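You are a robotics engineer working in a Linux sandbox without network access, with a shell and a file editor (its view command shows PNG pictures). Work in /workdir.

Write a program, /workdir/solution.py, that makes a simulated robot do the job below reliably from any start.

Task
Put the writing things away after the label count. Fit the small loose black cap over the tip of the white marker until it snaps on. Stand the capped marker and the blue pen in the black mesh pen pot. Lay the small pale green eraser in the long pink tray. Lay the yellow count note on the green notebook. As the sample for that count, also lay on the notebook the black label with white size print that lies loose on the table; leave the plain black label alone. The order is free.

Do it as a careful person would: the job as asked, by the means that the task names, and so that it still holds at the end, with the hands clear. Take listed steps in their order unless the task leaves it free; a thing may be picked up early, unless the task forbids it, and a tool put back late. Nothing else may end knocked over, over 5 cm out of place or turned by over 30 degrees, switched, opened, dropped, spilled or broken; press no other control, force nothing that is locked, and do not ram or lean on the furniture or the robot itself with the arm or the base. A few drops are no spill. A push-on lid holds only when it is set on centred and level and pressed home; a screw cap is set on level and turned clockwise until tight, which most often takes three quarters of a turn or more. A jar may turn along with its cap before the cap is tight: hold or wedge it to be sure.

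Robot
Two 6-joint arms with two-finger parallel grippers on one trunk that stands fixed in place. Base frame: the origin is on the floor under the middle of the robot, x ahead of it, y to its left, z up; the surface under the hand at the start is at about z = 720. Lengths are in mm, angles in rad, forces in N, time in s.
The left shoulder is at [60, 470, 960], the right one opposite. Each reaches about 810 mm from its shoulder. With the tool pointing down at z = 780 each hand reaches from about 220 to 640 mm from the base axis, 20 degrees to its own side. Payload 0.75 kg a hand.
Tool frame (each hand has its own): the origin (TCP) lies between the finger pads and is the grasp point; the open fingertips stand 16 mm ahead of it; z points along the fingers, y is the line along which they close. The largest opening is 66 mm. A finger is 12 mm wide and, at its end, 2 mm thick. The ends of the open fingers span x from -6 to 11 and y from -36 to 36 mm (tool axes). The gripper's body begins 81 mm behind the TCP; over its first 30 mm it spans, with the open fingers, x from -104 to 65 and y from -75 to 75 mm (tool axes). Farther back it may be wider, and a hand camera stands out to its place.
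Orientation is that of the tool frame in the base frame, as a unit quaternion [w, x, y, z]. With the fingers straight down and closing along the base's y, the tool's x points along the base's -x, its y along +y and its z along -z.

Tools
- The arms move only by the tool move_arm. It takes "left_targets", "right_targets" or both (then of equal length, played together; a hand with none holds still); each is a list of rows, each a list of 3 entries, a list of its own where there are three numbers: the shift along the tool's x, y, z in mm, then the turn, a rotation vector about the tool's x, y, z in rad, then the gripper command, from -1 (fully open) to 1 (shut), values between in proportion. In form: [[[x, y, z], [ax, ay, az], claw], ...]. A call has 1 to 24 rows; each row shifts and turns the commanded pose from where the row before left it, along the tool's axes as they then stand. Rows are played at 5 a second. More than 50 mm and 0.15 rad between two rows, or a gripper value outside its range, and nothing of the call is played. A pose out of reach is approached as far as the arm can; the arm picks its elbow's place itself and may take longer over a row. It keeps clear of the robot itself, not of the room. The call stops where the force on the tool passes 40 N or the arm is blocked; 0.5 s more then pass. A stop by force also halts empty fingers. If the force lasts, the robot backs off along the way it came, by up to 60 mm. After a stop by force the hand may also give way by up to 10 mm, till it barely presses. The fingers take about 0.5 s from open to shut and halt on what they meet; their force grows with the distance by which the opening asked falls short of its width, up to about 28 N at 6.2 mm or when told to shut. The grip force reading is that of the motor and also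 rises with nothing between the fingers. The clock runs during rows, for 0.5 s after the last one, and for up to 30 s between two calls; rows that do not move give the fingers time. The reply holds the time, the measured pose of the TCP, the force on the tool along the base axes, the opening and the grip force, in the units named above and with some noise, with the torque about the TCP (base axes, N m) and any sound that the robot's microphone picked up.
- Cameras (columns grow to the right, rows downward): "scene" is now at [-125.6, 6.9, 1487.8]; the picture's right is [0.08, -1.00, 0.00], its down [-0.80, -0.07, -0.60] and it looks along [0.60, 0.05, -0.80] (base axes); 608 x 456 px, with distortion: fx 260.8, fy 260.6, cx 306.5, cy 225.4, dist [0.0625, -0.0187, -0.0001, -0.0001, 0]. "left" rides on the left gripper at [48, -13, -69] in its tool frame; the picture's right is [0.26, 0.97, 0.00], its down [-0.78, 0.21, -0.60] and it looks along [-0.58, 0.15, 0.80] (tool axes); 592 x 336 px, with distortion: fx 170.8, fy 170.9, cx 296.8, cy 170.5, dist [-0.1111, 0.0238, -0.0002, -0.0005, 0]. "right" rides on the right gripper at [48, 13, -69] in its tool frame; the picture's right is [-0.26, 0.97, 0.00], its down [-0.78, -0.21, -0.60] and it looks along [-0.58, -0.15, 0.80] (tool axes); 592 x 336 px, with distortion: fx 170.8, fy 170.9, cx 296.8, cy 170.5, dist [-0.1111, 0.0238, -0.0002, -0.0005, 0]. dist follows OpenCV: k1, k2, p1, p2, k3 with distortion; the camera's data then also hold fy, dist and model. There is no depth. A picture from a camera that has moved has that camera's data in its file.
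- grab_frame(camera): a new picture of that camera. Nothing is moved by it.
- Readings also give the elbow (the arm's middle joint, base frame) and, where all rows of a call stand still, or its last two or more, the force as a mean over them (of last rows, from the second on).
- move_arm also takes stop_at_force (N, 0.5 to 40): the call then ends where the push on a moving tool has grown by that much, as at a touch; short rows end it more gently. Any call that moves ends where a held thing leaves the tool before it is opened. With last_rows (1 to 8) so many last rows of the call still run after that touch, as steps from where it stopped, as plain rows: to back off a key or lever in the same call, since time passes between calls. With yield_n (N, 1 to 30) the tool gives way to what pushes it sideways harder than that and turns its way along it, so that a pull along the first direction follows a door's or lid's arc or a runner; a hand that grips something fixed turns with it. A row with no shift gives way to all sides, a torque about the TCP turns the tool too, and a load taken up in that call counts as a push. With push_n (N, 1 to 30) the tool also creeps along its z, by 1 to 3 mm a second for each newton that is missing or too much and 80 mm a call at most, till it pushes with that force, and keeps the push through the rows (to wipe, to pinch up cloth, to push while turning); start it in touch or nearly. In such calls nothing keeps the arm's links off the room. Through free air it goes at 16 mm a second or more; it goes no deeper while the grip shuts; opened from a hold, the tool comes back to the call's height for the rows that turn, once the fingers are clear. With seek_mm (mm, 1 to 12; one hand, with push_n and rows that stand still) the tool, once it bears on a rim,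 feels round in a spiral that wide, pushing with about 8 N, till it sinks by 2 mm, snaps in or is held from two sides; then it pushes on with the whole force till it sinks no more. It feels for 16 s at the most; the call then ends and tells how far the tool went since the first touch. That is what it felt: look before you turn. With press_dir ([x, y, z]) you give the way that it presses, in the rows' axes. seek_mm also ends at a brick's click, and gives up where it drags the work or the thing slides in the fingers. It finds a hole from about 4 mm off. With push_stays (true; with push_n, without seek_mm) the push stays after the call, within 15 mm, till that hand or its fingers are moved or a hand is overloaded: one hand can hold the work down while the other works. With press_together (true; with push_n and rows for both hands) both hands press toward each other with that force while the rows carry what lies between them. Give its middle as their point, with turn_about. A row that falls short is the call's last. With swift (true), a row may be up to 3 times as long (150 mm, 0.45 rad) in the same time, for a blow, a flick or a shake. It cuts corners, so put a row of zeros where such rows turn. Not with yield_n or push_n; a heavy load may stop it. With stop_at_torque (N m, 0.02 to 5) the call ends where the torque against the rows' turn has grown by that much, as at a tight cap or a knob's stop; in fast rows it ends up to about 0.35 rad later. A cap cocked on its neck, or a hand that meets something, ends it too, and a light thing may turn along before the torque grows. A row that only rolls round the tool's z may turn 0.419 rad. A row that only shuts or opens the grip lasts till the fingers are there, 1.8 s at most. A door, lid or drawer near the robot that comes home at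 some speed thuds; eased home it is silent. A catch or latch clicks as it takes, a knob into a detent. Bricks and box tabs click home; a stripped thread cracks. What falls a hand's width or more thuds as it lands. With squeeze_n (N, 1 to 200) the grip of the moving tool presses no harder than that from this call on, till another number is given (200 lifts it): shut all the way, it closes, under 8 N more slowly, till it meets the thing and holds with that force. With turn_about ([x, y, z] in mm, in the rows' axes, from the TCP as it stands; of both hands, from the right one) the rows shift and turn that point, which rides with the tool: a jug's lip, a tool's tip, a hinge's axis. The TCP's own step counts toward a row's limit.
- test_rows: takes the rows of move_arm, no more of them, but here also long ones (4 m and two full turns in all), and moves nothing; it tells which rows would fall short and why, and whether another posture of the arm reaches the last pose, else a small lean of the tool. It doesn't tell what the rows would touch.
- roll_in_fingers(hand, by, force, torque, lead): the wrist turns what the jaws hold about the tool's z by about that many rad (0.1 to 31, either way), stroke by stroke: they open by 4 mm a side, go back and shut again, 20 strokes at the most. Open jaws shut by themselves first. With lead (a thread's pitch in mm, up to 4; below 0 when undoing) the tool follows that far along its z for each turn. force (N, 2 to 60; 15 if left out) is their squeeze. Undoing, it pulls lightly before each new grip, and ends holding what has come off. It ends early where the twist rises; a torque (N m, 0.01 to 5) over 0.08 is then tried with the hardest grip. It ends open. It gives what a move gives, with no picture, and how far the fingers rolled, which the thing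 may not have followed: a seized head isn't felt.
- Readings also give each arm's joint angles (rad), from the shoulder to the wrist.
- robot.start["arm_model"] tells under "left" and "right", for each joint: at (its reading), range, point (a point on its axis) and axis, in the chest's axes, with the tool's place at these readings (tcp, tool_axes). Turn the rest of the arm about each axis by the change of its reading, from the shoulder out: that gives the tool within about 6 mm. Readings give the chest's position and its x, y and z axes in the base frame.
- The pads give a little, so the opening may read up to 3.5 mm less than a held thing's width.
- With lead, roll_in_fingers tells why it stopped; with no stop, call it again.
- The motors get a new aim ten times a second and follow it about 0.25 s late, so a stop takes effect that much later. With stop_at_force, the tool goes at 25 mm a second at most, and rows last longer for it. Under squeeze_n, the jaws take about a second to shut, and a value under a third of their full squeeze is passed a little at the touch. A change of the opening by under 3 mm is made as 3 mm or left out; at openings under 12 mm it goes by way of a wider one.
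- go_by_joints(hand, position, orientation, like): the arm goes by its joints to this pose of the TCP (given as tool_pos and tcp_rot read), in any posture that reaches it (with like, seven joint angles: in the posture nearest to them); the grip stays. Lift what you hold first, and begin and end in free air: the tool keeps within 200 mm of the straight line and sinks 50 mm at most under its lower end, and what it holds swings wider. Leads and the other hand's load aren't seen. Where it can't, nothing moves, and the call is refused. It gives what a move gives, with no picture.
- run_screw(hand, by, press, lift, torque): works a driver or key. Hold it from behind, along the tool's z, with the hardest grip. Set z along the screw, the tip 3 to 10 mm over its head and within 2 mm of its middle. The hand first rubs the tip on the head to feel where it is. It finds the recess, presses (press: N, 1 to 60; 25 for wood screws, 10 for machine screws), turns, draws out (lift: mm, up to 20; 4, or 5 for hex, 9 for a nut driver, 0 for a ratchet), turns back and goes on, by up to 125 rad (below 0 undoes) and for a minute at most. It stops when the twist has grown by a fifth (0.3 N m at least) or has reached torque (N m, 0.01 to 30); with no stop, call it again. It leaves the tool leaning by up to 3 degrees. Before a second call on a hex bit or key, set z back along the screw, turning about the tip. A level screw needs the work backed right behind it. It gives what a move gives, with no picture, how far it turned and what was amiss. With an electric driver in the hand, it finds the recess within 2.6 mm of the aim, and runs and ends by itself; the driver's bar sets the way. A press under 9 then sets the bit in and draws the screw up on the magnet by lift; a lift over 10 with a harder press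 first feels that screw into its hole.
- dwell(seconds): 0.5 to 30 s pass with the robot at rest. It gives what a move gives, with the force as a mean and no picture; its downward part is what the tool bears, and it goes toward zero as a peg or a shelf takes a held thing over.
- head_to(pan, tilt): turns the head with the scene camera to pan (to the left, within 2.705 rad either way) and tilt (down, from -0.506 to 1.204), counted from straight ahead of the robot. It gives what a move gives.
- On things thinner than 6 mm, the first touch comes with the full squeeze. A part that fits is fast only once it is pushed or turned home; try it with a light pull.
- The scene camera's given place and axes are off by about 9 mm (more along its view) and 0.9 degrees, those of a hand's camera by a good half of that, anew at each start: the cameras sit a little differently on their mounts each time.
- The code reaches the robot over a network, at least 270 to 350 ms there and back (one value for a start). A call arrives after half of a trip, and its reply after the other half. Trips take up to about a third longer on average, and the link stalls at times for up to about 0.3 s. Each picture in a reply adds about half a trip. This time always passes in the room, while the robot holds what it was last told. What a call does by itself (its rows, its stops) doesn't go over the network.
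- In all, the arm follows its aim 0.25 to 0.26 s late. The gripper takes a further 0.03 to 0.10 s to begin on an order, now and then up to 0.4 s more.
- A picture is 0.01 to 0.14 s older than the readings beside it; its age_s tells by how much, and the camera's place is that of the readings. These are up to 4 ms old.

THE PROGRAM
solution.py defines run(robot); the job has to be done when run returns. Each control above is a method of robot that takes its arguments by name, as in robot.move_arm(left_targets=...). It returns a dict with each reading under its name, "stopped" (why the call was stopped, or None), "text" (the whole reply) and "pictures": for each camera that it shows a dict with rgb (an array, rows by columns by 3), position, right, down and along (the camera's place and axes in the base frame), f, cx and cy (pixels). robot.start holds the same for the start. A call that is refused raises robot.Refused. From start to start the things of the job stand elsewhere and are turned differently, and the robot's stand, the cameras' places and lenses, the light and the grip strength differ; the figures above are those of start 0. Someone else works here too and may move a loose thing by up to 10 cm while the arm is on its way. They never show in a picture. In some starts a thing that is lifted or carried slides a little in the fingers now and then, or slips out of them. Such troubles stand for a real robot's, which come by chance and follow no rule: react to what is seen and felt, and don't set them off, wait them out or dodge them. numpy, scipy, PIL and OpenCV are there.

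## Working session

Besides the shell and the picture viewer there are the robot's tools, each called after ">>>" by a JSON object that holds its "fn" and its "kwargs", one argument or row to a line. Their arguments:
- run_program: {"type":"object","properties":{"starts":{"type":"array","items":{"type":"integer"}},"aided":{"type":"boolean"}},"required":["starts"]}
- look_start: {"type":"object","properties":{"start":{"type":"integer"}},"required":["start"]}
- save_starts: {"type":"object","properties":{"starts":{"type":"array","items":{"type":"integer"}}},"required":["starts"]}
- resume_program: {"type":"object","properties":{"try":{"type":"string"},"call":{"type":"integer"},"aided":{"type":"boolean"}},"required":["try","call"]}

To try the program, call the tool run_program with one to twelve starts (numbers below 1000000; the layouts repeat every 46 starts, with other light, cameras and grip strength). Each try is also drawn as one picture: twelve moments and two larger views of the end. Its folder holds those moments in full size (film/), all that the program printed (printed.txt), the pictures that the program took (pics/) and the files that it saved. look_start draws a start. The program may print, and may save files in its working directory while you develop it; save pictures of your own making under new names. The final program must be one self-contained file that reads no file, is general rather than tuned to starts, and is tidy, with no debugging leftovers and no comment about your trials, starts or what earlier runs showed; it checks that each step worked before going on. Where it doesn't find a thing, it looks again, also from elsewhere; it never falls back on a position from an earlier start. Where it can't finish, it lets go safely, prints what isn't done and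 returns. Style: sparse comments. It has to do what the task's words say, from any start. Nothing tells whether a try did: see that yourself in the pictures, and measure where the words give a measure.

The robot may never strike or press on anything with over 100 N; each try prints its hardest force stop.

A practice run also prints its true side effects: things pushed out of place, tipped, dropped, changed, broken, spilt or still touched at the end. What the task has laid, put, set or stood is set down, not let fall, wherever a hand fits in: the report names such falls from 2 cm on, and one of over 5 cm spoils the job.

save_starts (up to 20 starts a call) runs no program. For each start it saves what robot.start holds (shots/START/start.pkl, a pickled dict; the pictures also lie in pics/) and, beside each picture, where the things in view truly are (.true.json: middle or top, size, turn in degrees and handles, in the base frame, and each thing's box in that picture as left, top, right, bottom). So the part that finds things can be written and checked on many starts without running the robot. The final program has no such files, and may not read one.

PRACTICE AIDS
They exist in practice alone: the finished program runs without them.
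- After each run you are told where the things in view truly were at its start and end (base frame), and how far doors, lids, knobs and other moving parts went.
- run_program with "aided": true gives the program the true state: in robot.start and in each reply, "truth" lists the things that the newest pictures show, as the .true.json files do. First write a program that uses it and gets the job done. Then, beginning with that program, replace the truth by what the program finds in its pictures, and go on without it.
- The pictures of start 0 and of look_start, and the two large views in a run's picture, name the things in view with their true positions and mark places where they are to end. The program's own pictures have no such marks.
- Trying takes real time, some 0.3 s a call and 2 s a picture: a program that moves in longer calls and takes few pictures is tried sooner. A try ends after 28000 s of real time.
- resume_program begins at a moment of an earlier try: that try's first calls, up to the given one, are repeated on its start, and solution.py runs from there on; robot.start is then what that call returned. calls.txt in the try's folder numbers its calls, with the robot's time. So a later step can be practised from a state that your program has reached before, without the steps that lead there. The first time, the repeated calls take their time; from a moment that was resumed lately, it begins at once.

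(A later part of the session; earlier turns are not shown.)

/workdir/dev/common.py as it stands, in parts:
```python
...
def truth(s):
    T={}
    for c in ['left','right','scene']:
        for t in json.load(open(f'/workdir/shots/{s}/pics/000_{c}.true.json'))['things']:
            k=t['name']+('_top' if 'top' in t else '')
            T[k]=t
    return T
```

View /workdir/dev/v/a.png

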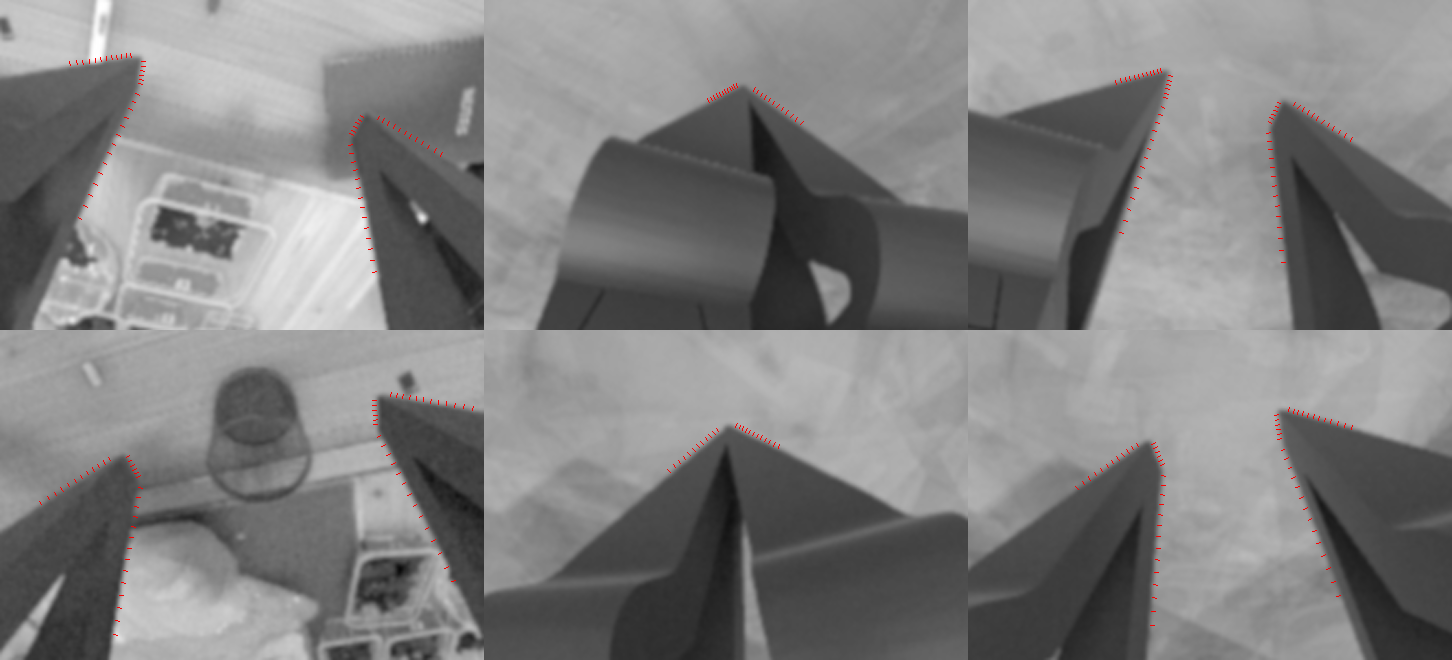

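```bash
cd /workdir; mkdir -p src; cat > src/p1_geo.py <<'E'
"""Tidy the writing things after the label count.

Both arms are first calibrated against the table from their own pictures. All
poses are then true base-frame poses of the point between the fingertips.
"""
import itertools

import cv2
import numpy as np
from scipy.ndimage import map_coordinates
from scipy.optimize import least_squares
from scipy.spatial.transform import Rotation

TABLE = 720.0
OPEN = 66.0
TIP = np.array([3.4, 0.0, 16.0])  # between the fingertips, in the tool frame
X, Y, Z = np.eye(3)


class Trouble(Exception):
    """A step did not work out."""


# ---------------------------------------------------------------- geometry

def norm(v):
    return float(np.linalg.norm(v))


def unit(v):
    return np.asarray(v, float) / max(norm(v), 1e-9)


def rot(v):
    return cv2.Rodrigues(np.asarray(v, float))[0]


def rotvec(R):
    return Rotation.from_matrix(R).as_rotvec()


def heading(angle):
    return np.array([np.cos(angle), np.sin(angle), 0.0])


def bearing(v):
    return float(np.arctan2(v[1], v[0]))


def level(v):
    return np.array([v[0], v[1], 0.0])


def at_height(p, z):
    return np.array([p[0], p[1], z], float)


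def downward(yaw=0.0, lean=0.0, toward=0.0):
    """Fingers down, turned by yaw, then leaning to point toward a bearing."""
    return rot(lean * np.cross(heading(toward), Z)) @ rot(yaw * Z) @ np.diag([-1.0, 1.0, -1.0])


def turn_onto(a, b):
    axis = np.cross(a, b)
    return rot(unit(axis) * np.arctan2(norm(axis), np.dot(a, b)))


class View:
    """A picture with its camera's lens and pose."""

    def __init__(self, pic):
        self.rgb = pic["rgb"]
        self.p = np.array(pic["position"], float)
        u, _, vt = np.linalg.svd(np.array([pic["right"], pic["down"], pic["along"]], float).T)
        self.R = u @ vt
        self.f = np.array([pic["f"], pic.get("fy", pic["f"])], float)
        self.c = np.array([pic["cx"], pic["cy"]], float)
        self.dist = np.array(pic.get("dist", np.zeros(5)), float)
        self.clear = np.ones(self.rgb.shape[:2], np.uint8)

    def distort(self, n):
        k1, k2, p1, p2, k3 = self.dist
        x, y = n[..., 0], n[..., 1]
        r2 = x * x + y * y
        g = 1 + np.minimum(r2, 6) * (k1 + np.minimum(r2, 6) * (k2 + np.minimum(r2, 6) * k3))
        return np.stack([x * g + 2 * p1 * x * y + p2 * (r2 + 2 * x * x),
                         y * g + p1 * (r2 + 2 * y * y) + 2 * p2 * x * y], -1)

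    def project(self, points):
        q = (np.asarray(points, float) - self.p) @ self.R
        n = np.clip(q[..., :2] / np.maximum(q[..., 2:], 1e-3), -20, 20)
        return self.distort(n) * self.f + self.c

    def ray(self, uv):
        t = (np.asarray(uv, float) - self.c) / self.f
        n = t.copy()
        for _ in range(20):
            n += 0.8 * (t - self.distort(n))
        return np.concatenate([n, np.ones_like(n[..., :1])], -1) @ self.R.T

    def sample(self, points, image=None, how=cv2.INTER_LINEAR):
        uv = self.project(points).astype(np.float32)
        return cv2.remap(self.rgb if image is None else image, uv[..., 0], uv[..., 1], how)

    def sees(self, points):
        return self.sample(points, self.clear, cv2.INTER_NEAREST) > 0


def grid(x0, x1, y0, y1, step, z=TABLE):
    x, y = np.meshgrid(np.arange(x0, x1, step), np.arange(y0, y1, step), indexing="ij")
    return np.stack([x, y, np.full(x.shape, float(z))], -1)


def disc(radius):
    return cv2.getStructuringElement(cv2.MORPH_ELLIPSE, (2 * int(radius) + 1,) * 2)


def grow(mask, radius):
    return cv2.dilate(mask.astype(np.uint8), disc(radius)) > 0


def shrink(mask, radius):
    return cv2.erode(mask.astype(np.uint8), disc(radius)) > 0


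E
cat > src/p2_arm.py <<'E'
# ---------------------------------------------------------------- arms

class Arm:
    """Kinematics, error model and motion of one arm."""

    # joint offsets, shift and turn of the base and of the tool, sag of four joints
    SPREAD = np.r_[[0.03] * 6, [3.0] * 3, [0.01] * 3, [1.0] * 3, [0.008] * 3, 0.002, 0.003, 0.01, 0.01]

    def __init__(self, robot, side):
        self.robot, self.side = robot, side
        self.sign = 1 if side == "left" else -1
        model = robot.start["arm_model"][side]
        point, at = np.array(model["point"]), np.array(model["at"])
        self.shoulder = point[1] + robot.start["chest position"]
        upper = point[3] - point[1]
        self.links = norm(upper), norm(point[5] - point[3]), norm(np.array(model["tcp"]) - point[5])
        self.bend = np.arctan2(upper[:2] @ heading(-self.sign * at[0])[:2], upper[2]) - at[1]
        self.limits = np.array(model["range"])[[0, 1, 3, 4, 5, 6]]
        self.errors = np.zeros(len(self.SPREAD))
        self.q = at[[0, 1, 3, 4, 5, 6]] * [-self.sign, 1, 1, -self.sign, 1, -self.sign]
        self.take(robot.start)
        self.aim = self.q.copy()
        self.bias = np.zeros(6)
        self.opening = self.width
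        view = View(robot.start["pictures"][side])
        p, R = self.forward(self.q)
        self.given_mount = R.T @ (view.p - p), R.T @ view.R
        self.mount = self.given_mount[0] - TIP, self.given_mount[1]

    def take(self, reply):
        w, x, y, z = reply[self.side + "_tcp_rot"]
        R = Rotation.from_quat([x, y, z, w]).as_matrix()
        self.q = self.inverse(np.array(reply[self.side + "_tool_pos"]), R, self.q)[0]
        self.width = reply[self.side + "_grip_width"]
        self.grip = reply[self.side + "_grasp_force"]
        self.force = np.array(reply[self.side + "_force"])
        self.reply = reply

    def forward(self, q):
        base = rot(q[0] * Z)
        fore = base @ rot((q[1] + q[2]) * Y)
        R = fore @ rot(q[3] * Z) @ rot(q[4] * Y) @ rot(q[5] * Z)
        upper = base @ [np.sin(q[1] + self.bend), 0, np.cos(q[1] + self.bend)]
        return self.shoulder + self.links[0] * upper + self.links[1] * fore[:, 2] + self.links[2] * R[:, 2], R

    def inverse(self, p, R, near=None):
        """Joints for a pose as the motors read it, and the reach left over."""
        a, b, c = self.links
        w = p - c * R[:, 2] - self.shoulder
        d = min(norm(w), a + b - 1e-3)
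        elbow = np.arccos(np.clip((d * d - a * a - b * b) / (2 * a * b), -1, 1))
        upper = np.arctan2(norm(w[:2]), w[2]) - np.arctan2(b * np.sin(elbow), a + b * np.cos(elbow))
        M = (rot(bearing(w) * Z) @ rot((upper + elbow) * Y)).T @ R
        wrist = np.array([np.arctan2(M[1, 2], M[0, 2]), np.arccos(np.clip(M[2, 2], -1, 1)),
                          np.arctan2(M[2, 1], -M[2, 0])])
        if near is not None:
            both = np.array([wrist, wrist * [1, -1, 1] + [np.pi, 0, np.pi]])
            both = (both - near[3:] + np.pi) % (2 * np.pi) - np.pi
            wrist = near[3:] + both[np.argmin(np.abs(both).sum(1))]
        return np.r_[bearing(w), upper - self.bend, elbow + self.bend, wrist], a + b - norm(w)

    def pose(self, q=None, errors=None):
        """True pose of the fingertips at these joint readings."""
        q = self.q if q is None else q
        e = self.errors if errors is None else errors
        fore = q[1] + q[2]
        hand = 0.9 * (np.sin(fore) * np.cos(q[4]) + np.cos(fore) * np.sin(q[4]) * np.cos(q[3]))
        load = np.array([7 * np.sin(q[1] + self.bend) + 4 * np.sin(fore) + hand, 4 * np.sin(fore) + hand,
                         -0.9 * np.sin(fore) * np.sin(q[4]) * np.sin(q[3]),
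                         0.9 * (np.sin(fore) * np.cos(q[4]) * np.cos(q[3]) + np.cos(fore) * np.sin(q[4]))])
        p, R = self.forward(q + e[:6] + np.r_[0, e[18:] * (load - [8, 4, 0, 0]), 0])
        B = rot(e[9:12])
        return self.shoulder + e[6:9] + B @ (p + R @ (TIP + e[12:15]) - self.shoulder), B @ R @ rot(e[15:18])

    def solve(self, p, R, near=None, spare=4.0):
        """Joint readings that truly put the fingertips at this pose, or None."""
        rp, rR = p - R @ TIP, R
        for _ in range(4):
            q, left = self.inverse(rp, rR, near)
            if left < -40:
                return None
            near = q
            (tp, tR), (fp, fR) = self.pose(q), self.forward(q)
            rR = R @ tR.T @ fR
            rp = p + R @ tR.T @ (fp - tp)
        q, left = self.inverse(rp, rR, near)
        inside = np.all(q > self.limits[:, 0] + 0.06) and np.all(q < self.limits[:, 1] - 0.06)
        return q if inside and left > spare and q[4] > 0.2 else None

    def camera(self, q=None, errors=None):
        p, R = self.pose(q, errors)
        return p + R @ self.mount[0], R @ self.mount[1]

    def look(self):
        view = View(self.robot.grab_frame(camera=self.side)["pictures"][self.side])
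        R = view.R @ self.given_mount[1].T
        view.q = self.q = self.inverse(view.p - R @ self.given_mount[0], R, self.q)[0]
        view.arm, view.width = self, self.width
        self.locate(view)
        return view

    def locate(self, view):
        """Give a picture of this hand its true pose, and mask the fingers in it."""
        view.p, view.R = self.camera(view.q)
        view.hand = p, R = self.pose(view.q)
        view.clear[:] = 1
        for side in (-1, 1):
            for back0, back1 in ((0, 15), (15, 30), (30, 45), (45, 60)):
                corners = [[x, side * (view.width / 2 + y), -b] for b in (back0, back1)
                           for x in (-5.1 - 0.33 * b, 5.1 + 0.21 * b)
                           for y in (0.09 * b, 1 + 0.42 * b + 1.1 * max(0, b - 30))]
                outline = cv2.convexHull(view.project(p + np.array(corners) @ R.T).astype(np.int32))
                cv2.fillConvexPoly(view.clear, outline, 0)
        view.clear[:] = shrink(view.clear, 2)

    def rows(self, path):
        """Rows that lead the commanded pose along a path of joint vectors."""
        claw = float(np.clip(1 - 2 * self.opening / OPEN, -1, 1))
        rows, (p, R) = [], self.forward(self.aim)
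        for q in path:
            p1, R1 = self.forward(q)
            rows.append([(R.T @ (p1 - p)).tolist(), rotvec(R.T @ R1).tolist(), claw])
            p, R = p1, R1
        return rows

    def play(self, path, **options):
        """Play a path. Returns why it stopped, if it did."""
        for k in range(0, len(path), 24):
            part = path[k:k + 24]
            reply = self.robot.move_arm(**{self.side + "_targets": self.rows(part)}, **options)
            self.take(reply)
            self.aim = part[-1].copy()
            short = "out of reach" in reply["text"]
            if reply["stopped"] or short or "push_n" in options:
                self.aim = self.q.copy()
            if reply["stopped"] or short:
                return reply["stopped"] or "out of reach"
        return None

    def split(self, q0, q1, step=42.0):
        for n in itertools.count(1):
            path = np.linspace(q0, q1, n + 1)
            poses = [self.forward(q) for q in path]
            if all(norm(a[0] - b[0]) < step and np.trace(a[1].T @ b[1]) > 1 + 2 * np.cos(0.14 * step / 42)
                   for a, b in zip(poses, poses[1:])):
                return list(path[1:])


E
cat > dev/dbg.py <<'E'
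import pickle
np.set_printoptions(precision=1,suppress=True,linewidth=200)
def TT(rep):
    return {x['name']+('_top' if 'top' in x else ''):x for x in rep['truth']}
class Rec:
    """records pictures and readings"""
    def __init__(s,r): s._r=r; s.start=r.start; s.Refused=r.Refused; s.log=[]; s.truth=TT(r.start) if 'truth' in r.start else {}
    def __getattr__(s,n):
        def f(**kw):
            rep=getattr(s._r,n)(**kw); s.log.append((n,kw,dict(rep)))
            if rep.get('truth'): s.truth.update(TT(rep))
            return rep
        return f
    def dump(s): pickle.dump(dict(start=dict(s.start),log=s.log),open('log.pkl','wb'))
E
cat > dev/t.py <<'E'
SURVEY=[(300,250,870,0,0,0),(380,100,870,-50,10,-50),(300,40,860,-110,25,-80),(330,0,870,60,10,-70),(380,60,860,100,35,-60),(290,160,900,50,15,100),(400,150,870,-10,0,0)]
def run(robot):
    robot=Rec(robot); A={s:Arm(robot,s) for s in('left','right')}
    park=lambda a:a.solve(np.array([240,a.sign*470,960.]),downward())
    for a in A.values(): a.opening=66; a.play(a.split(a.aim,park(a)))
    robot.head_to(pan=0,tilt=0.98); robot.grab_frame(camera='scene')
    for a in A.values():
        s=a.sign; r=np.radians
        test=[(380,60,840,-30,0,0),(430,-30,850,-50,25,-55),(330,0,850,90,45,-90)]
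        for x,y,z,yaw,lean,tw in SURVEY+test:
            q=a.solve(np.array([x,s*y,z],float),downward(s*r(yaw),r(lean),s*r(tw)))
            path=a.split(a.aim,q); st=a.play(path+[q]); a.look()
            if st or min(a.pose(k)[0][2] for k in path)<830: print(a.side,x,y,st,min(a.pose(k)[0][2] for k in path))
        a.play(a.split(a.aim,park(a)))
    robot.dump()
E
cat src/p1_geo.py src/p2_arm.py dev/dbg.py dev/t.py > solution.py
python3 - <<'E'
import sys; sys.path.insert(0,'dev'); from common import *
from solution import *
class R: start=load(0)
for side in('left','right'):
    a=Arm(R,side); print(a.links,a.bend,a.q.round(3)*100,R.start[side+'_joint angles'],a.given_mount[0]); s=a.sign; r=np.radians
    for x,y,z,yaw,lean,tw in SURVEY+[(380,60,840,-30,0,0),(430,-30,850,-50,25,-55),(330,0,850,90,45,-90),(240,470,960,0,0,0)]:
        q=a.solve(np.array([x,s*y,z],float),downward(s*r(yaw),r(lean),s*r(tw))); print(None if q is None else (np.degrees(q),a.pose(q)[0]))
    break
E
```

```text
(305.8256692954337, 299.98949981624355, 199.72007911073942) 0.19581250145037998 [-94.9  50.4 102.6  -0.1 162.4 -94.7] [0.949, 0.504, 0.0, 1.025, 0.002, 1.627, 0.948] [ 48.1 -13.6 -69.5]
(array([-42.1,   4.1, 120.3,   0. ,  55.6, -42.1]), array([300., 250., 870.]))
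(array([-49.1,  25.2,  89. ,  -0.2,  55.8,   1. ]), array([380., 100., 870.]))
(array([-57. ,  20. , 103.3, -16.9,  34.6,  65.1]), array([300.,  40., 860.]))
(array([ -59. ,   34.3,   73.6,   -2.1,   62.3, -118.2]), array([330.,   0., 870.]))
(array([ -49.3,   20.3,  107.9,  -19.9,   18.2, -132.2]), array([380.,  60., 860.]))
(array([ -56.3,   19.9,   92.2,    6. ,   81.7, -107.9]), array([290., 160., 900.]))
(array([-43. ,  27.6,  84.4,   0. ,  68. , -33. ]), array([400., 150., 870.]))
(array([-51.9,  40.1,  68.4,   0. ,  71.5, -21.9]), array([380.,  60., 840.]))
(array([-53.2,  43.1,  64.7,  -1. ,  47.3,  -2.7]), array([430., -30., 850.]))
(array([-49.4,  27.3, 104.2, -69.4,  29.5, -82.1]), array([330.,  -0., 850.]))
(array([  0. , -31.9, 135.5,   0. ,  76.4,   0. ]), array([240., 470., 960.]))
```

>>> {"fn": "run_program", "kwargs": {
  "starts": [0,1,4,9,11,16],
  "aided": true
}}

```text
start 0: the program ran to its end; ended at 90 s after 46 calls; force stops 0; side effects: none; picture: runs/005_start0/film.png
truly, at the start (base frame, mm): marker pen middle [464.0, -51.0, 727.0], turned -90.0 degrees; pen pot top [447.0, -298.0, 724.0], turned 97.0 degrees; pen middle [323.0, 41.0, 725.0], turned -172.0 degrees; eraser middle [372.0, -435.0, 723.0], turned 3.0 degrees; pen tray top [531.0, -348.0, 724.0], turned 89.0 degrees; count note middle [500.0, -40.0, 720.0], its own corners [[471.0, -27.0, 721.0], [486.0, -68.0, 720.0], [529.0, -53.0, 721.0], [515.0, -12.0, 721.0]], 100% lying open; notebook middle [412.0, 297.0, 726.0], turned 27.0 degrees; lone size label middle [460.0, -150.0, 721.0], its own corners [[446.0, -148.0, 721.0], [451.0, -161.0, 721.0], [474.0, -152.0, 721.0], [469.0, -139.0, 721.0]], 100% lying open; pen pot middle [447.0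, -298.0, 769.0], turned 97.0 degrees; marker cap middle [339.0, -180.0, 736.0], turned -90.0 degrees; long pink tray middle [531.0, -348.0, 725.0], turned 89.0 degrees; xxxl size label middle [592.0, 82.0, 728.0], its own corners [[598.0, 94.0, 730.0], [586.0, 93.0, 725.0], [585.0, 70.0, 726.0], [598.0, 70.0, 733.0]], 100% lying open; tape tag middle [583.0, -140.0, 721.0], turned -72.0 degrees; square number 8 tub middle [650.0, 106.0, 756.0], turned -90.0 degrees; filled mailing bag middle [620.0, -513.0, 765.0]
truly, at the end (base frame, mm): marker pen middle [464.0, -51.0, 727.0], turned -90.0 degrees; pen pot top [447.0, -298.0, 724.0], turned 97.0 degrees; pen middle [323.0, 41.0, 725.0], turned -172.0 degrees; eraser middle [372.0, -435.0, 723.0], turned 3.0 degrees; pen tray top [531.0, -348.0, 724.0], turned 89.0 degrees; count note middle [500.0, -40.0, 720.0], its own corners [[471.0, -27.0, 721.0], [486.0, -68.0, 720.0], [529.0, -53.0, 721.0], [515.0, -12.0, 721.0]], 100% lying open; notebook middle [412.0, 297.0, 726.0], turned 27.0 degrees; lone size label middle [460.0, -150.0, 721.0], its own corners [[446.0, -148.0, 721.0], [451.0, -161.0, 721.0], [474.0, -152.0, 721.0], [469.0, -139.0, 721.0]], 100% lying open; pen pot middle [447.0, -298.0, 769.0], turned 97.0 degrees; marker cap middle [339.0, -180.0, 736.0], turned -90.0 degrees; long pink tray middle [531.0, -348.0, 725.0], turned 89.0 degrees; filled mailing bag middle [620.0, -513.0, 765.0]

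start 1: the program ran to its end; ended at 91 s after 46 calls; force stops 0; side effects: none; picture: runs/005_start1/film.png
truly, at the start (base frame, mm): marker pen middle [414.0, -1.0, 727.0], turned -90.0 degrees; pen middle [254.0, -47.0, 725.0], turned -36.0 degrees; eraser middle [288.0, -375.0, 723.0], turned -33.0 degrees; pen tray top [470.0, -281.0, 724.0], turned 84.0 degrees; count note middle [450.0, 10.0, 720.0], its own corners [[421.0, 23.0, 721.0], [436.0, -18.0, 720.0], [479.0, -3.0, 721.0], [465.0, 38.0, 721.0]], 100% lying open; notebook middle [293.0, 278.0, 726.0], turned -131.0 degrees; lone size label middle [410.0, -100.0, 721.0], its own corners [[396.0, -98.0, 721.0], [401.0, -111.0, 721.0], [424.0, -102.0, 721.0], [419.0, -89.0, 721.0]], 100% lying open; long pink tray middle [470.0, -281.0, 725.0], turned 84.0 degrees; xxxl size label middle [542.0, 132.0, 728.0], its own corners [[548.0, 144.0, 730.0], [536.0, 144.0, 725.0], [535.0, 120.0, 726.0], [548.0, 120.0, 733.0]], 100% lying open; xxxl size label middle [548.0, 124.0, 729.0], its own corners [[544.0, 137.0, 727.0], [557.0, 135.0, 731.0], [553.0, 111.0, 731.0], [540.0, 113.0, 728.0]], 100% lying open; xxxl size label middle [556.0, 115.0, 727.0], its own corners [[565.0, 126.0, 728.0], [552.0, 128.0, 726.0], [547.0, 105.0, 726.0], [560.0, 102.0, 727.0]], 100% lying open; xxxl size label middle [550.0, 164.0, 729.0], its own corners [[559.0, 174.0, 730.0], [545.0, 177.0, 729.0], [541.0, 153.0, 728.0], [554.0, 151.0, 730.0]], 100% lying open; xxxl size label middle [569.0, 107.0, 730.0], its own corners [[580.0, 117.0, 730.0], [582.0, 103.0, 730.0], [559.0, 98.0, 729.0], [556.0, 112.0, 731.0]], 100% lying open; xxxl size label middle [561.0, 157.0, 732.0], its own corners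 [[548.0, 155.0, 733.0], [557.0, 144.0, 734.0], [575.0, 160.0, 730.0], [565.0, 171.0, 731.0]], 100% lying open; xxxl size label middle [571.0, 125.0, 730.0], its own corners [[580.0, 136.0, 729.0], [585.0, 123.0, 729.0], [563.0, 115.0, 732.0], [558.0, 128.0, 731.0]], 100% lying open; filled mailing bag middle [570.0, -463.0, 765.0]
truly, at the end (base frame, mm): marker pen middle [414.0, -1.0, 727.0], turned -90.0 degrees; pen pot top [291.0, -198.0, 724.0], turned 174.0 degrees; pen middle [254.0, -47.0, 725.0], turned -36.0 degrees; eraser middle [288.0, -375.0, 723.0], turned -33.0 degrees; pen tray top [470.0, -281.0, 724.0], turned 84.0 degrees; count note middle [450.0, 10.0, 720.0], its own corners [[421.0, 23.0, 721.0], [436.0, -18.0, 720.0], [479.0, -3.0, 721.0], [465.0, 38.0, 721.0]], 100% lying open; notebook middle [293.0, 278.0, 726.0], turned -131.0 degrees; lone size label middle [410.0, -100.0, 721.0], its own corners [[396.0, -98.0, 721.0], [401.0, -111.0, 721.0], [424.0, -102.0, 721.0], [419.0, -89.0, 721.0]], 100% lying open; pen pot middle [291.0, -198.0, 769.0], turned 174.0 degrees; count slip middle [400.0, -650.0, 720.0], its own corners [[389.0, -642.0, 721.0], [394.0, -663.0, 721.0], [411.0, -658.0, 721.0], [406.0, -637.0, 721.0]], 100% lying open; long pink tray middle [470.0, -281.0, 725.0], turned 84.0 degrees; filled mailing bag middle [570.0, -463.0, 765.0]; marker cap middle [289.0, -130.0, 736.0], turned -90.0 degrees

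start 4: the program ran to its end; ended at 86 s after 46 calls; force stops 0; side effects: none; picture: runs/005_start4/film.png
truly, at the start (base frame, mm): marker pen middle [364.0, -1.0, 727.0], turned -90.0 degrees; pen pot top [331.0, -185.0, 724.0], turned -98.0 degrees; pen middle [225.0, -52.0, 725.0], turned -180.0 degrees; eraser middle [233.0, -240.0, 723.0], turned 125.0 degrees; pen tray top [415.0, -316.0, 724.0], turned 89.0 degrees; count note middle [400.0, 10.0, 720.0], its own corners [[371.0, 23.0, 721.0], [386.0, -18.0, 720.0], [429.0, -3.0, 721.0], [415.0, 38.0, 721.0]], 100% lying open; notebook middle [261.0, 254.0, 726.0], turned -80.0 degrees; lone size label middle [360.0, -100.0, 721.0], its own corners [[346.0, -98.0, 721.0], [351.0, -111.0, 721.0], [374.0, -102.0, 721.0], [369.0, -89.0, 721.0]], 100% lying open; pen pot middle [331.0, -185.0, 769.0], turned -98.0 degrees; xxxl size label middle [492.0, 132.0, 728.0], its own corners [[498.0, 144.0, 730.0], [486.0, 143.0, 725.0], [485.0, 120.0, 726.0], [498.0, 120.0, 733.0]], 100% lying open; long pink tray middle [415.0, -316.0, 725.0], turned 89.0 degrees; xxxl size label middle [498.0, 124.0, 729.0], its own corners [[494.0, 137.0, 727.0], [507.0, 135.0, 731.0], [503.0, 111.0, 731.0], [490.0, 113.0, 728.0]], 100% lying open; marker cap middle [239.0, -130.0, 736.0], turned -90.0 degrees; xxxl size label middle [500.0, 164.0, 729.0], its own corners [[509.0, 174.0, 730.0], [495.0, 177.0, 729.0], [491.0, 153.0, 728.0], [504.0, 151.0, 730.0]], 100% lying open; xxxl size label middle [511.0, 157.0, 732.0], its own corners [[498.0, 155.0, 733.0], [507.0, 144.0, 734.0], [525.0, 160.0, 730.0], [515.0, 171.0, 731.0]], 100% lying open; xxxl size label middle [519.0, 107.0, 730.0], its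 own corners [[530.0, 116.0, 730.0], [532.0, 103.0, 730.0], [509.0, 98.0, 729.0], [506.0, 112.0, 731.0]], 100% lying open
truly, at the end (base frame, mm): marker pen middle [364.0, -1.0, 727.0], turned -90.0 degrees; pen pot top [331.0, -185.0, 724.0], turned -98.0 degrees; pen middle [225.0, -52.0, 725.0], turned -180.0 degrees; eraser middle [233.0, -240.0, 723.0], turned 125.0 degrees; pen tray top [415.0, -316.0, 724.0], turned 89.0 degrees; count note middle [400.0, 10.0, 720.0], its own corners [[371.0, 23.0, 721.0], [386.0, -18.0, 720.0], [429.0, -3.0, 721.0], [415.0, 38.0, 721.0]], 100% lying open; notebook middle [261.0, 254.0, 726.0], turned -80.0 degrees; lone size label middle [360.0, -100.0, 721.0], its own corners [[346.0, -98.0, 721.0], [351.0, -111.0, 721.0], [374.0, -102.0, 721.0], [369.0, -89.0, 721.0]], 100% lying open; count slip middle [350.0, -650.0, 720.0], its own corners [[338.0, -642.0, 721.0], [344.0, -663.0, 721.0], [361.0, -659.0, 721.0], [356.0, -637.0, 721.0]], 100% lying open; long pink tray middle [415.0, -316.0, 725.0], turned 89.0 degrees; filled mailing bag middle [520.0, -463.0, 765.0]; pen pot middle [331.0, -185.0, 769.0], turned -98.0 degrees; marker cap middle [239.0, -130.0, 736.0], turned -90.0 degrees; sack of cloth offcuts middle [621.0, -424.0, 770.0], turned -90.0 degrees

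start 9: the program ran to its end; ended at 83 s after 46 calls; force stops 0; side effects: none; picture: runs/005_start9/film.png
truly, at the start (base frame, mm): marker pen middle [414.0, 49.0, 727.0], turned -90.0 degrees; pen pot top [340.0, -219.0, 724.0], turned 81.0 degrees; pen middle [371.0, 0.0, 725.0], turned 166.0 degrees; eraser middle [291.0, -114.0, 723.0], turned -132.0 degrees; pen tray top [475.0, -235.0, 724.0], turned -90.0 degrees; count note middle [450.0, 60.0, 720.0], its own corners [[421.0, 73.0, 721.0], [436.0, 32.0, 720.0], [479.0, 47.0, 721.0], [465.0, 88.0, 721.0]], 100% lying open; notebook middle [289.0, 330.0, 726.0], turned -113.0 degrees; lone size label middle [410.0, -50.0, 721.0], its own corners [[396.0, -48.0, 721.0], [401.0, -61.0, 721.0], [424.0, -52.0, 721.0], [419.0, -39.0, 721.0]], 100% lying open; pen pot middle [340.0, -219.0, 769.0], turned 81.0 degrees; marker cap middle [289.0, -80.0, 736.0], turned -90.0 degrees; xxxl size label middle [542.0, 182.0, 728.0], its own corners [[548.0, 194.0, 730.0], [536.0, 193.0, 725.0], [535.0, 170.0, 726.0], [548.0, 170.0, 733.0]], 100% lying open; xxxl size label middle [555.0, 236.0, 730.0], its own corners [[559.0, 222.0, 731.0], [568.0, 232.0, 733.0], [552.0, 249.0, 728.0], [542.0, 239.0, 728.0]], 100% lying open; xxxl size label middle [569.0, 157.0, 730.0], its own corners [[580.0, 166.0, 730.0], [582.0, 153.0, 730.0], [559.0, 148.0, 729.0], [556.0, 162.0, 731.0]], 100% lying open; square number 8 tub middle [600.0, 206.0, 756.0], turned -90.0 degrees; xxxl size label middle [581.0, 184.0, 730.0], its own corners [[581.0, 198.0, 729.0], [593.0, 191.0, 728.0], [580.0, 170.0, 731.0], [568.0, 178.0, 732.0]], 100% lying open; xxxl size label middle [585.0, 236.0, 731.0], its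 own corners [[571.0, 237.0, 731.0], [579.0, 249.0, 732.0], [599.0, 235.0, 731.0], [591.0, 224.0, 730.0]], 100% lying open
truly, at the end (base frame, mm): marker pen middle [414.0, 49.0, 727.0], turned -90.0 degrees; pen pot top [340.0, -219.0, 724.0], turned 81.0 degrees; pen middle [371.0, 0.0, 725.0], turned 166.0 degrees; eraser middle [291.0, -114.0, 723.0], turned -132.0 degrees; pen tray top [475.0, -235.0, 724.0], turned -90.0 degrees; count note middle [450.0, 60.0, 720.0], its own corners [[421.0, 73.0, 721.0], [436.0, 32.0, 720.0], [479.0, 47.0, 721.0], [465.0, 88.0, 721.0]], 100% lying open; notebook middle [289.0, 330.0, 726.0], turned -113.0 degrees; lone size label middle [410.0, -50.0, 721.0], its own corners [[396.0, -48.0, 721.0], [401.0, -61.0, 721.0], [424.0, -52.0, 721.0], [419.0, -39.0, 721.0]], 100% lying open; count slip middle [400.0, -600.0, 720.0], its own corners [[388.0, -592.0, 721.0], [394.0, -613.0, 721.0], [411.0, -609.0, 721.0], [406.0, -587.0, 721.0]], 100% lying open; pen pot middle [340.0, -219.0, 769.0], turned 81.0 degrees; filled mailing bag middle [570.0, -413.0, 765.0]; long pink tray middle [475.0, -235.0, 725.0], turned -90.0 degrees

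start 11: the program ran to its end; ended at 88 s after 46 calls; force stops 0; side effects: none; picture: runs/005_start11/film.png
truly, at the start (base frame, mm): marker pen middle [464.0, -51.0, 727.0], turned -90.0 degrees; pen pot top [289.0, -277.0, 724.0], turned 14.0 degrees; pen middle [368.0, -130.0, 725.0], turned -7.0 degrees; eraser middle [279.0, -431.0, 723.0], turned -145.0 degrees; pen tray top [526.0, -335.0, 724.0], turned -90.0 degrees; count note middle [500.0, -40.0, 720.0], its own corners [[471.0, -27.0, 721.0], [486.0, -68.0, 720.0], [529.0, -53.0, 721.0], [515.0, -12.0, 721.0]], 100% lying open; notebook middle [425.0, 212.0, 726.0], turned 10.0 degrees; lone size label middle [460.0, -150.0, 721.0], its own corners [[446.0, -148.0, 721.0], [451.0, -161.0, 721.0], [474.0, -152.0, 721.0], [469.0, -139.0, 721.0]], 100% lying open; pen pot middle [289.0, -277.0, 769.0], turned 14.0 degrees; long pink tray middle [526.0, -335.0, 725.0], turned -90.0 degrees; marker cap middle [339.0, -180.0, 736.0], turned -90.0 degrees; filled mailing bag middle [620.0, -513.0, 765.0]; tape tag middle [583.0, -140.0, 721.0], turned -72.0 degrees; xxxl size label middle [592.0, 82.0, 728.0], its own corners [[598.0, 94.0, 730.0], [586.0, 94.0, 725.0], [585.0, 70.0, 726.0], [598.0, 70.0, 733.0]], 100% lying open; xxxl size label middle [598.0, 74.0, 729.0], its own corners [[594.0, 87.0, 727.0], [607.0, 85.0, 731.0], [603.0, 61.0, 731.0], [590.0, 63.0, 728.0]], 100% lying open; xxxl size label middle [606.0, 65.0, 727.0], its own corners [[615.0, 76.0, 728.0], [602.0, 78.0, 726.0], [597.0, 55.0, 726.0], [610.0, 52.0, 727.0]], 100% lying open
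truly, at the end (base frame, mm): marker pen middle [464.0, -51.0, 727.0], turned -90.0 degrees; pen pot top [289.0, -277.0, 724.0], turned 14.0 degrees; pen middle [368.0, -130.0, 725.0], turned -7.0 degrees; eraser middle [279.0, -431.0, 723.0], turned -145.0 degrees; pen tray top [526.0, -335.0, 724.0], turned -90.0 degrees; count note middle [500.0, -40.0, 720.0], its own corners [[471.0, -27.0, 721.0], [486.0, -68.0, 720.0], [529.0, -53.0, 721.0], [515.0, -12.0, 721.0]], 100% lying open; notebook middle [425.0, 212.0, 726.0], turned 10.0 degrees; lone size label middle [460.0, -150.0, 721.0], its own corners [[446.0, -148.0, 721.0], [451.0, -161.0, 721.0], [474.0, -152.0, 721.0], [469.0, -139.0, 721.0]], 100% lying open; pen pot middle [289.0, -277.0, 769.0], turned 14.0 degrees; marker cap middle [339.0, -180.0, 736.0], turned -90.0 degrees; long pink tray middle [526.0, -335.0, 725.0], turned -90.0 degrees; filled mailing bag middle [620.0, -513.0, 765.0]

start 16: the program ran to its end; ended at 88 s after 46 calls; force stops 0; side effects: none; picture: runs/005_start16/film.png
truly, at the start (base frame, mm): marker pen middle [414.0, -51.0, 727.0], turned -90.0 degrees; pen pot top [382.0, -324.0, 724.0], turned -95.0 degrees; pen middle [247.0, -59.0, 725.0], turned 179.0 degrees; eraser middle [349.0, -405.0, 723.0], turned 104.0 degrees; pen tray top [475.0, -335.0, 724.0], turned -90.0 degrees; count note middle [450.0, -40.0, 720.0], its own corners [[421.0, -27.0, 721.0], [436.0, -68.0, 720.0], [479.0, -53.0, 721.0], [465.0, -12.0, 721.0]], 100% lying open; notebook middle [353.0, 130.0, 726.0], turned -13.0 degrees; lone size label middle [410.0, -150.0, 721.0], its own corners [[396.0, -148.0, 721.0], [401.0, -161.0, 721.0], [424.0,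 -152.0, 721.0], [419.0, -139.0, 721.0]], 100% lying open; pen pot middle [382.0, -324.0, 769.0], turned -95.0 degrees; marker cap middle [289.0, -180.0, 736.0], turned -90.0 degrees; long pink tray middle [475.0, -335.0, 725.0], turned -90.0 degrees; tape tag middle [533.0, -140.0, 721.0], turned -72.0 degrees; filled mailing bag middle [570.0, -513.0, 765.0]; xxxl size label middle [542.0, 82.0, 728.0], its own corners [[548.0, 94.0, 730.0], [536.0, 93.0, 725.0], [535.0, 70.0, 726.0], [548.0, 70.0, 733.0]], 100% lying open; square number 8 tub middle [600.0, 106.0, 756.0], turned -90.0 degrees
truly, at the end (base frame, mm): marker pen middle [414.0, -51.0, 727.0], turned -90.0 degrees; pen pot top [382.0, -324.0, 724.0], turned -95.0 degrees; pen middle [247.0, -59.0, 725.0], turned 179.0 degrees; eraser middle [349.0, -405.0, 723.0], turned 104.0 degrees; pen tray top [475.0, -335.0, 724.0], turned -90.0 degrees; count note middle [450.0, -40.0, 720.0], its own corners [[421.0, -27.0, 721.0], [436.0, -68.0, 720.0], [479.0, -53.0, 721.0], [465.0, -12.0, 721.0]], 100% lying open; notebook middle [353.0, 130.0, 726.0], turned -13.0 degrees; lone size label middle [410.0, -150.0, 721.0], its own corners [[396.0, -148.0, 721.0], [401.0, -161.0, 721.0], [424.0, -152.0, 721.0], [419.0, -139.0, 721.0]], 100% lying open; pen pot middle [382.0, -324.0, 769.0], turned -95.0 degrees; long pink tray middle [475.0, -335.0, 725.0], turned -90.0 degrees; count slip middle [400.0, -700.0, 720.0], its own corners [[388.0, -692.0, 721.0], [394.0, -713.0, 721.0], [411.0, -709.0, 721.0], [406.0, -687.0, 721.0]], 100% lying open; marker cap middle [289.0, -180.0, 736.0], turned -90.0 degrees; filled mailing bag middle [570.0, -513.0, 765.0]
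```

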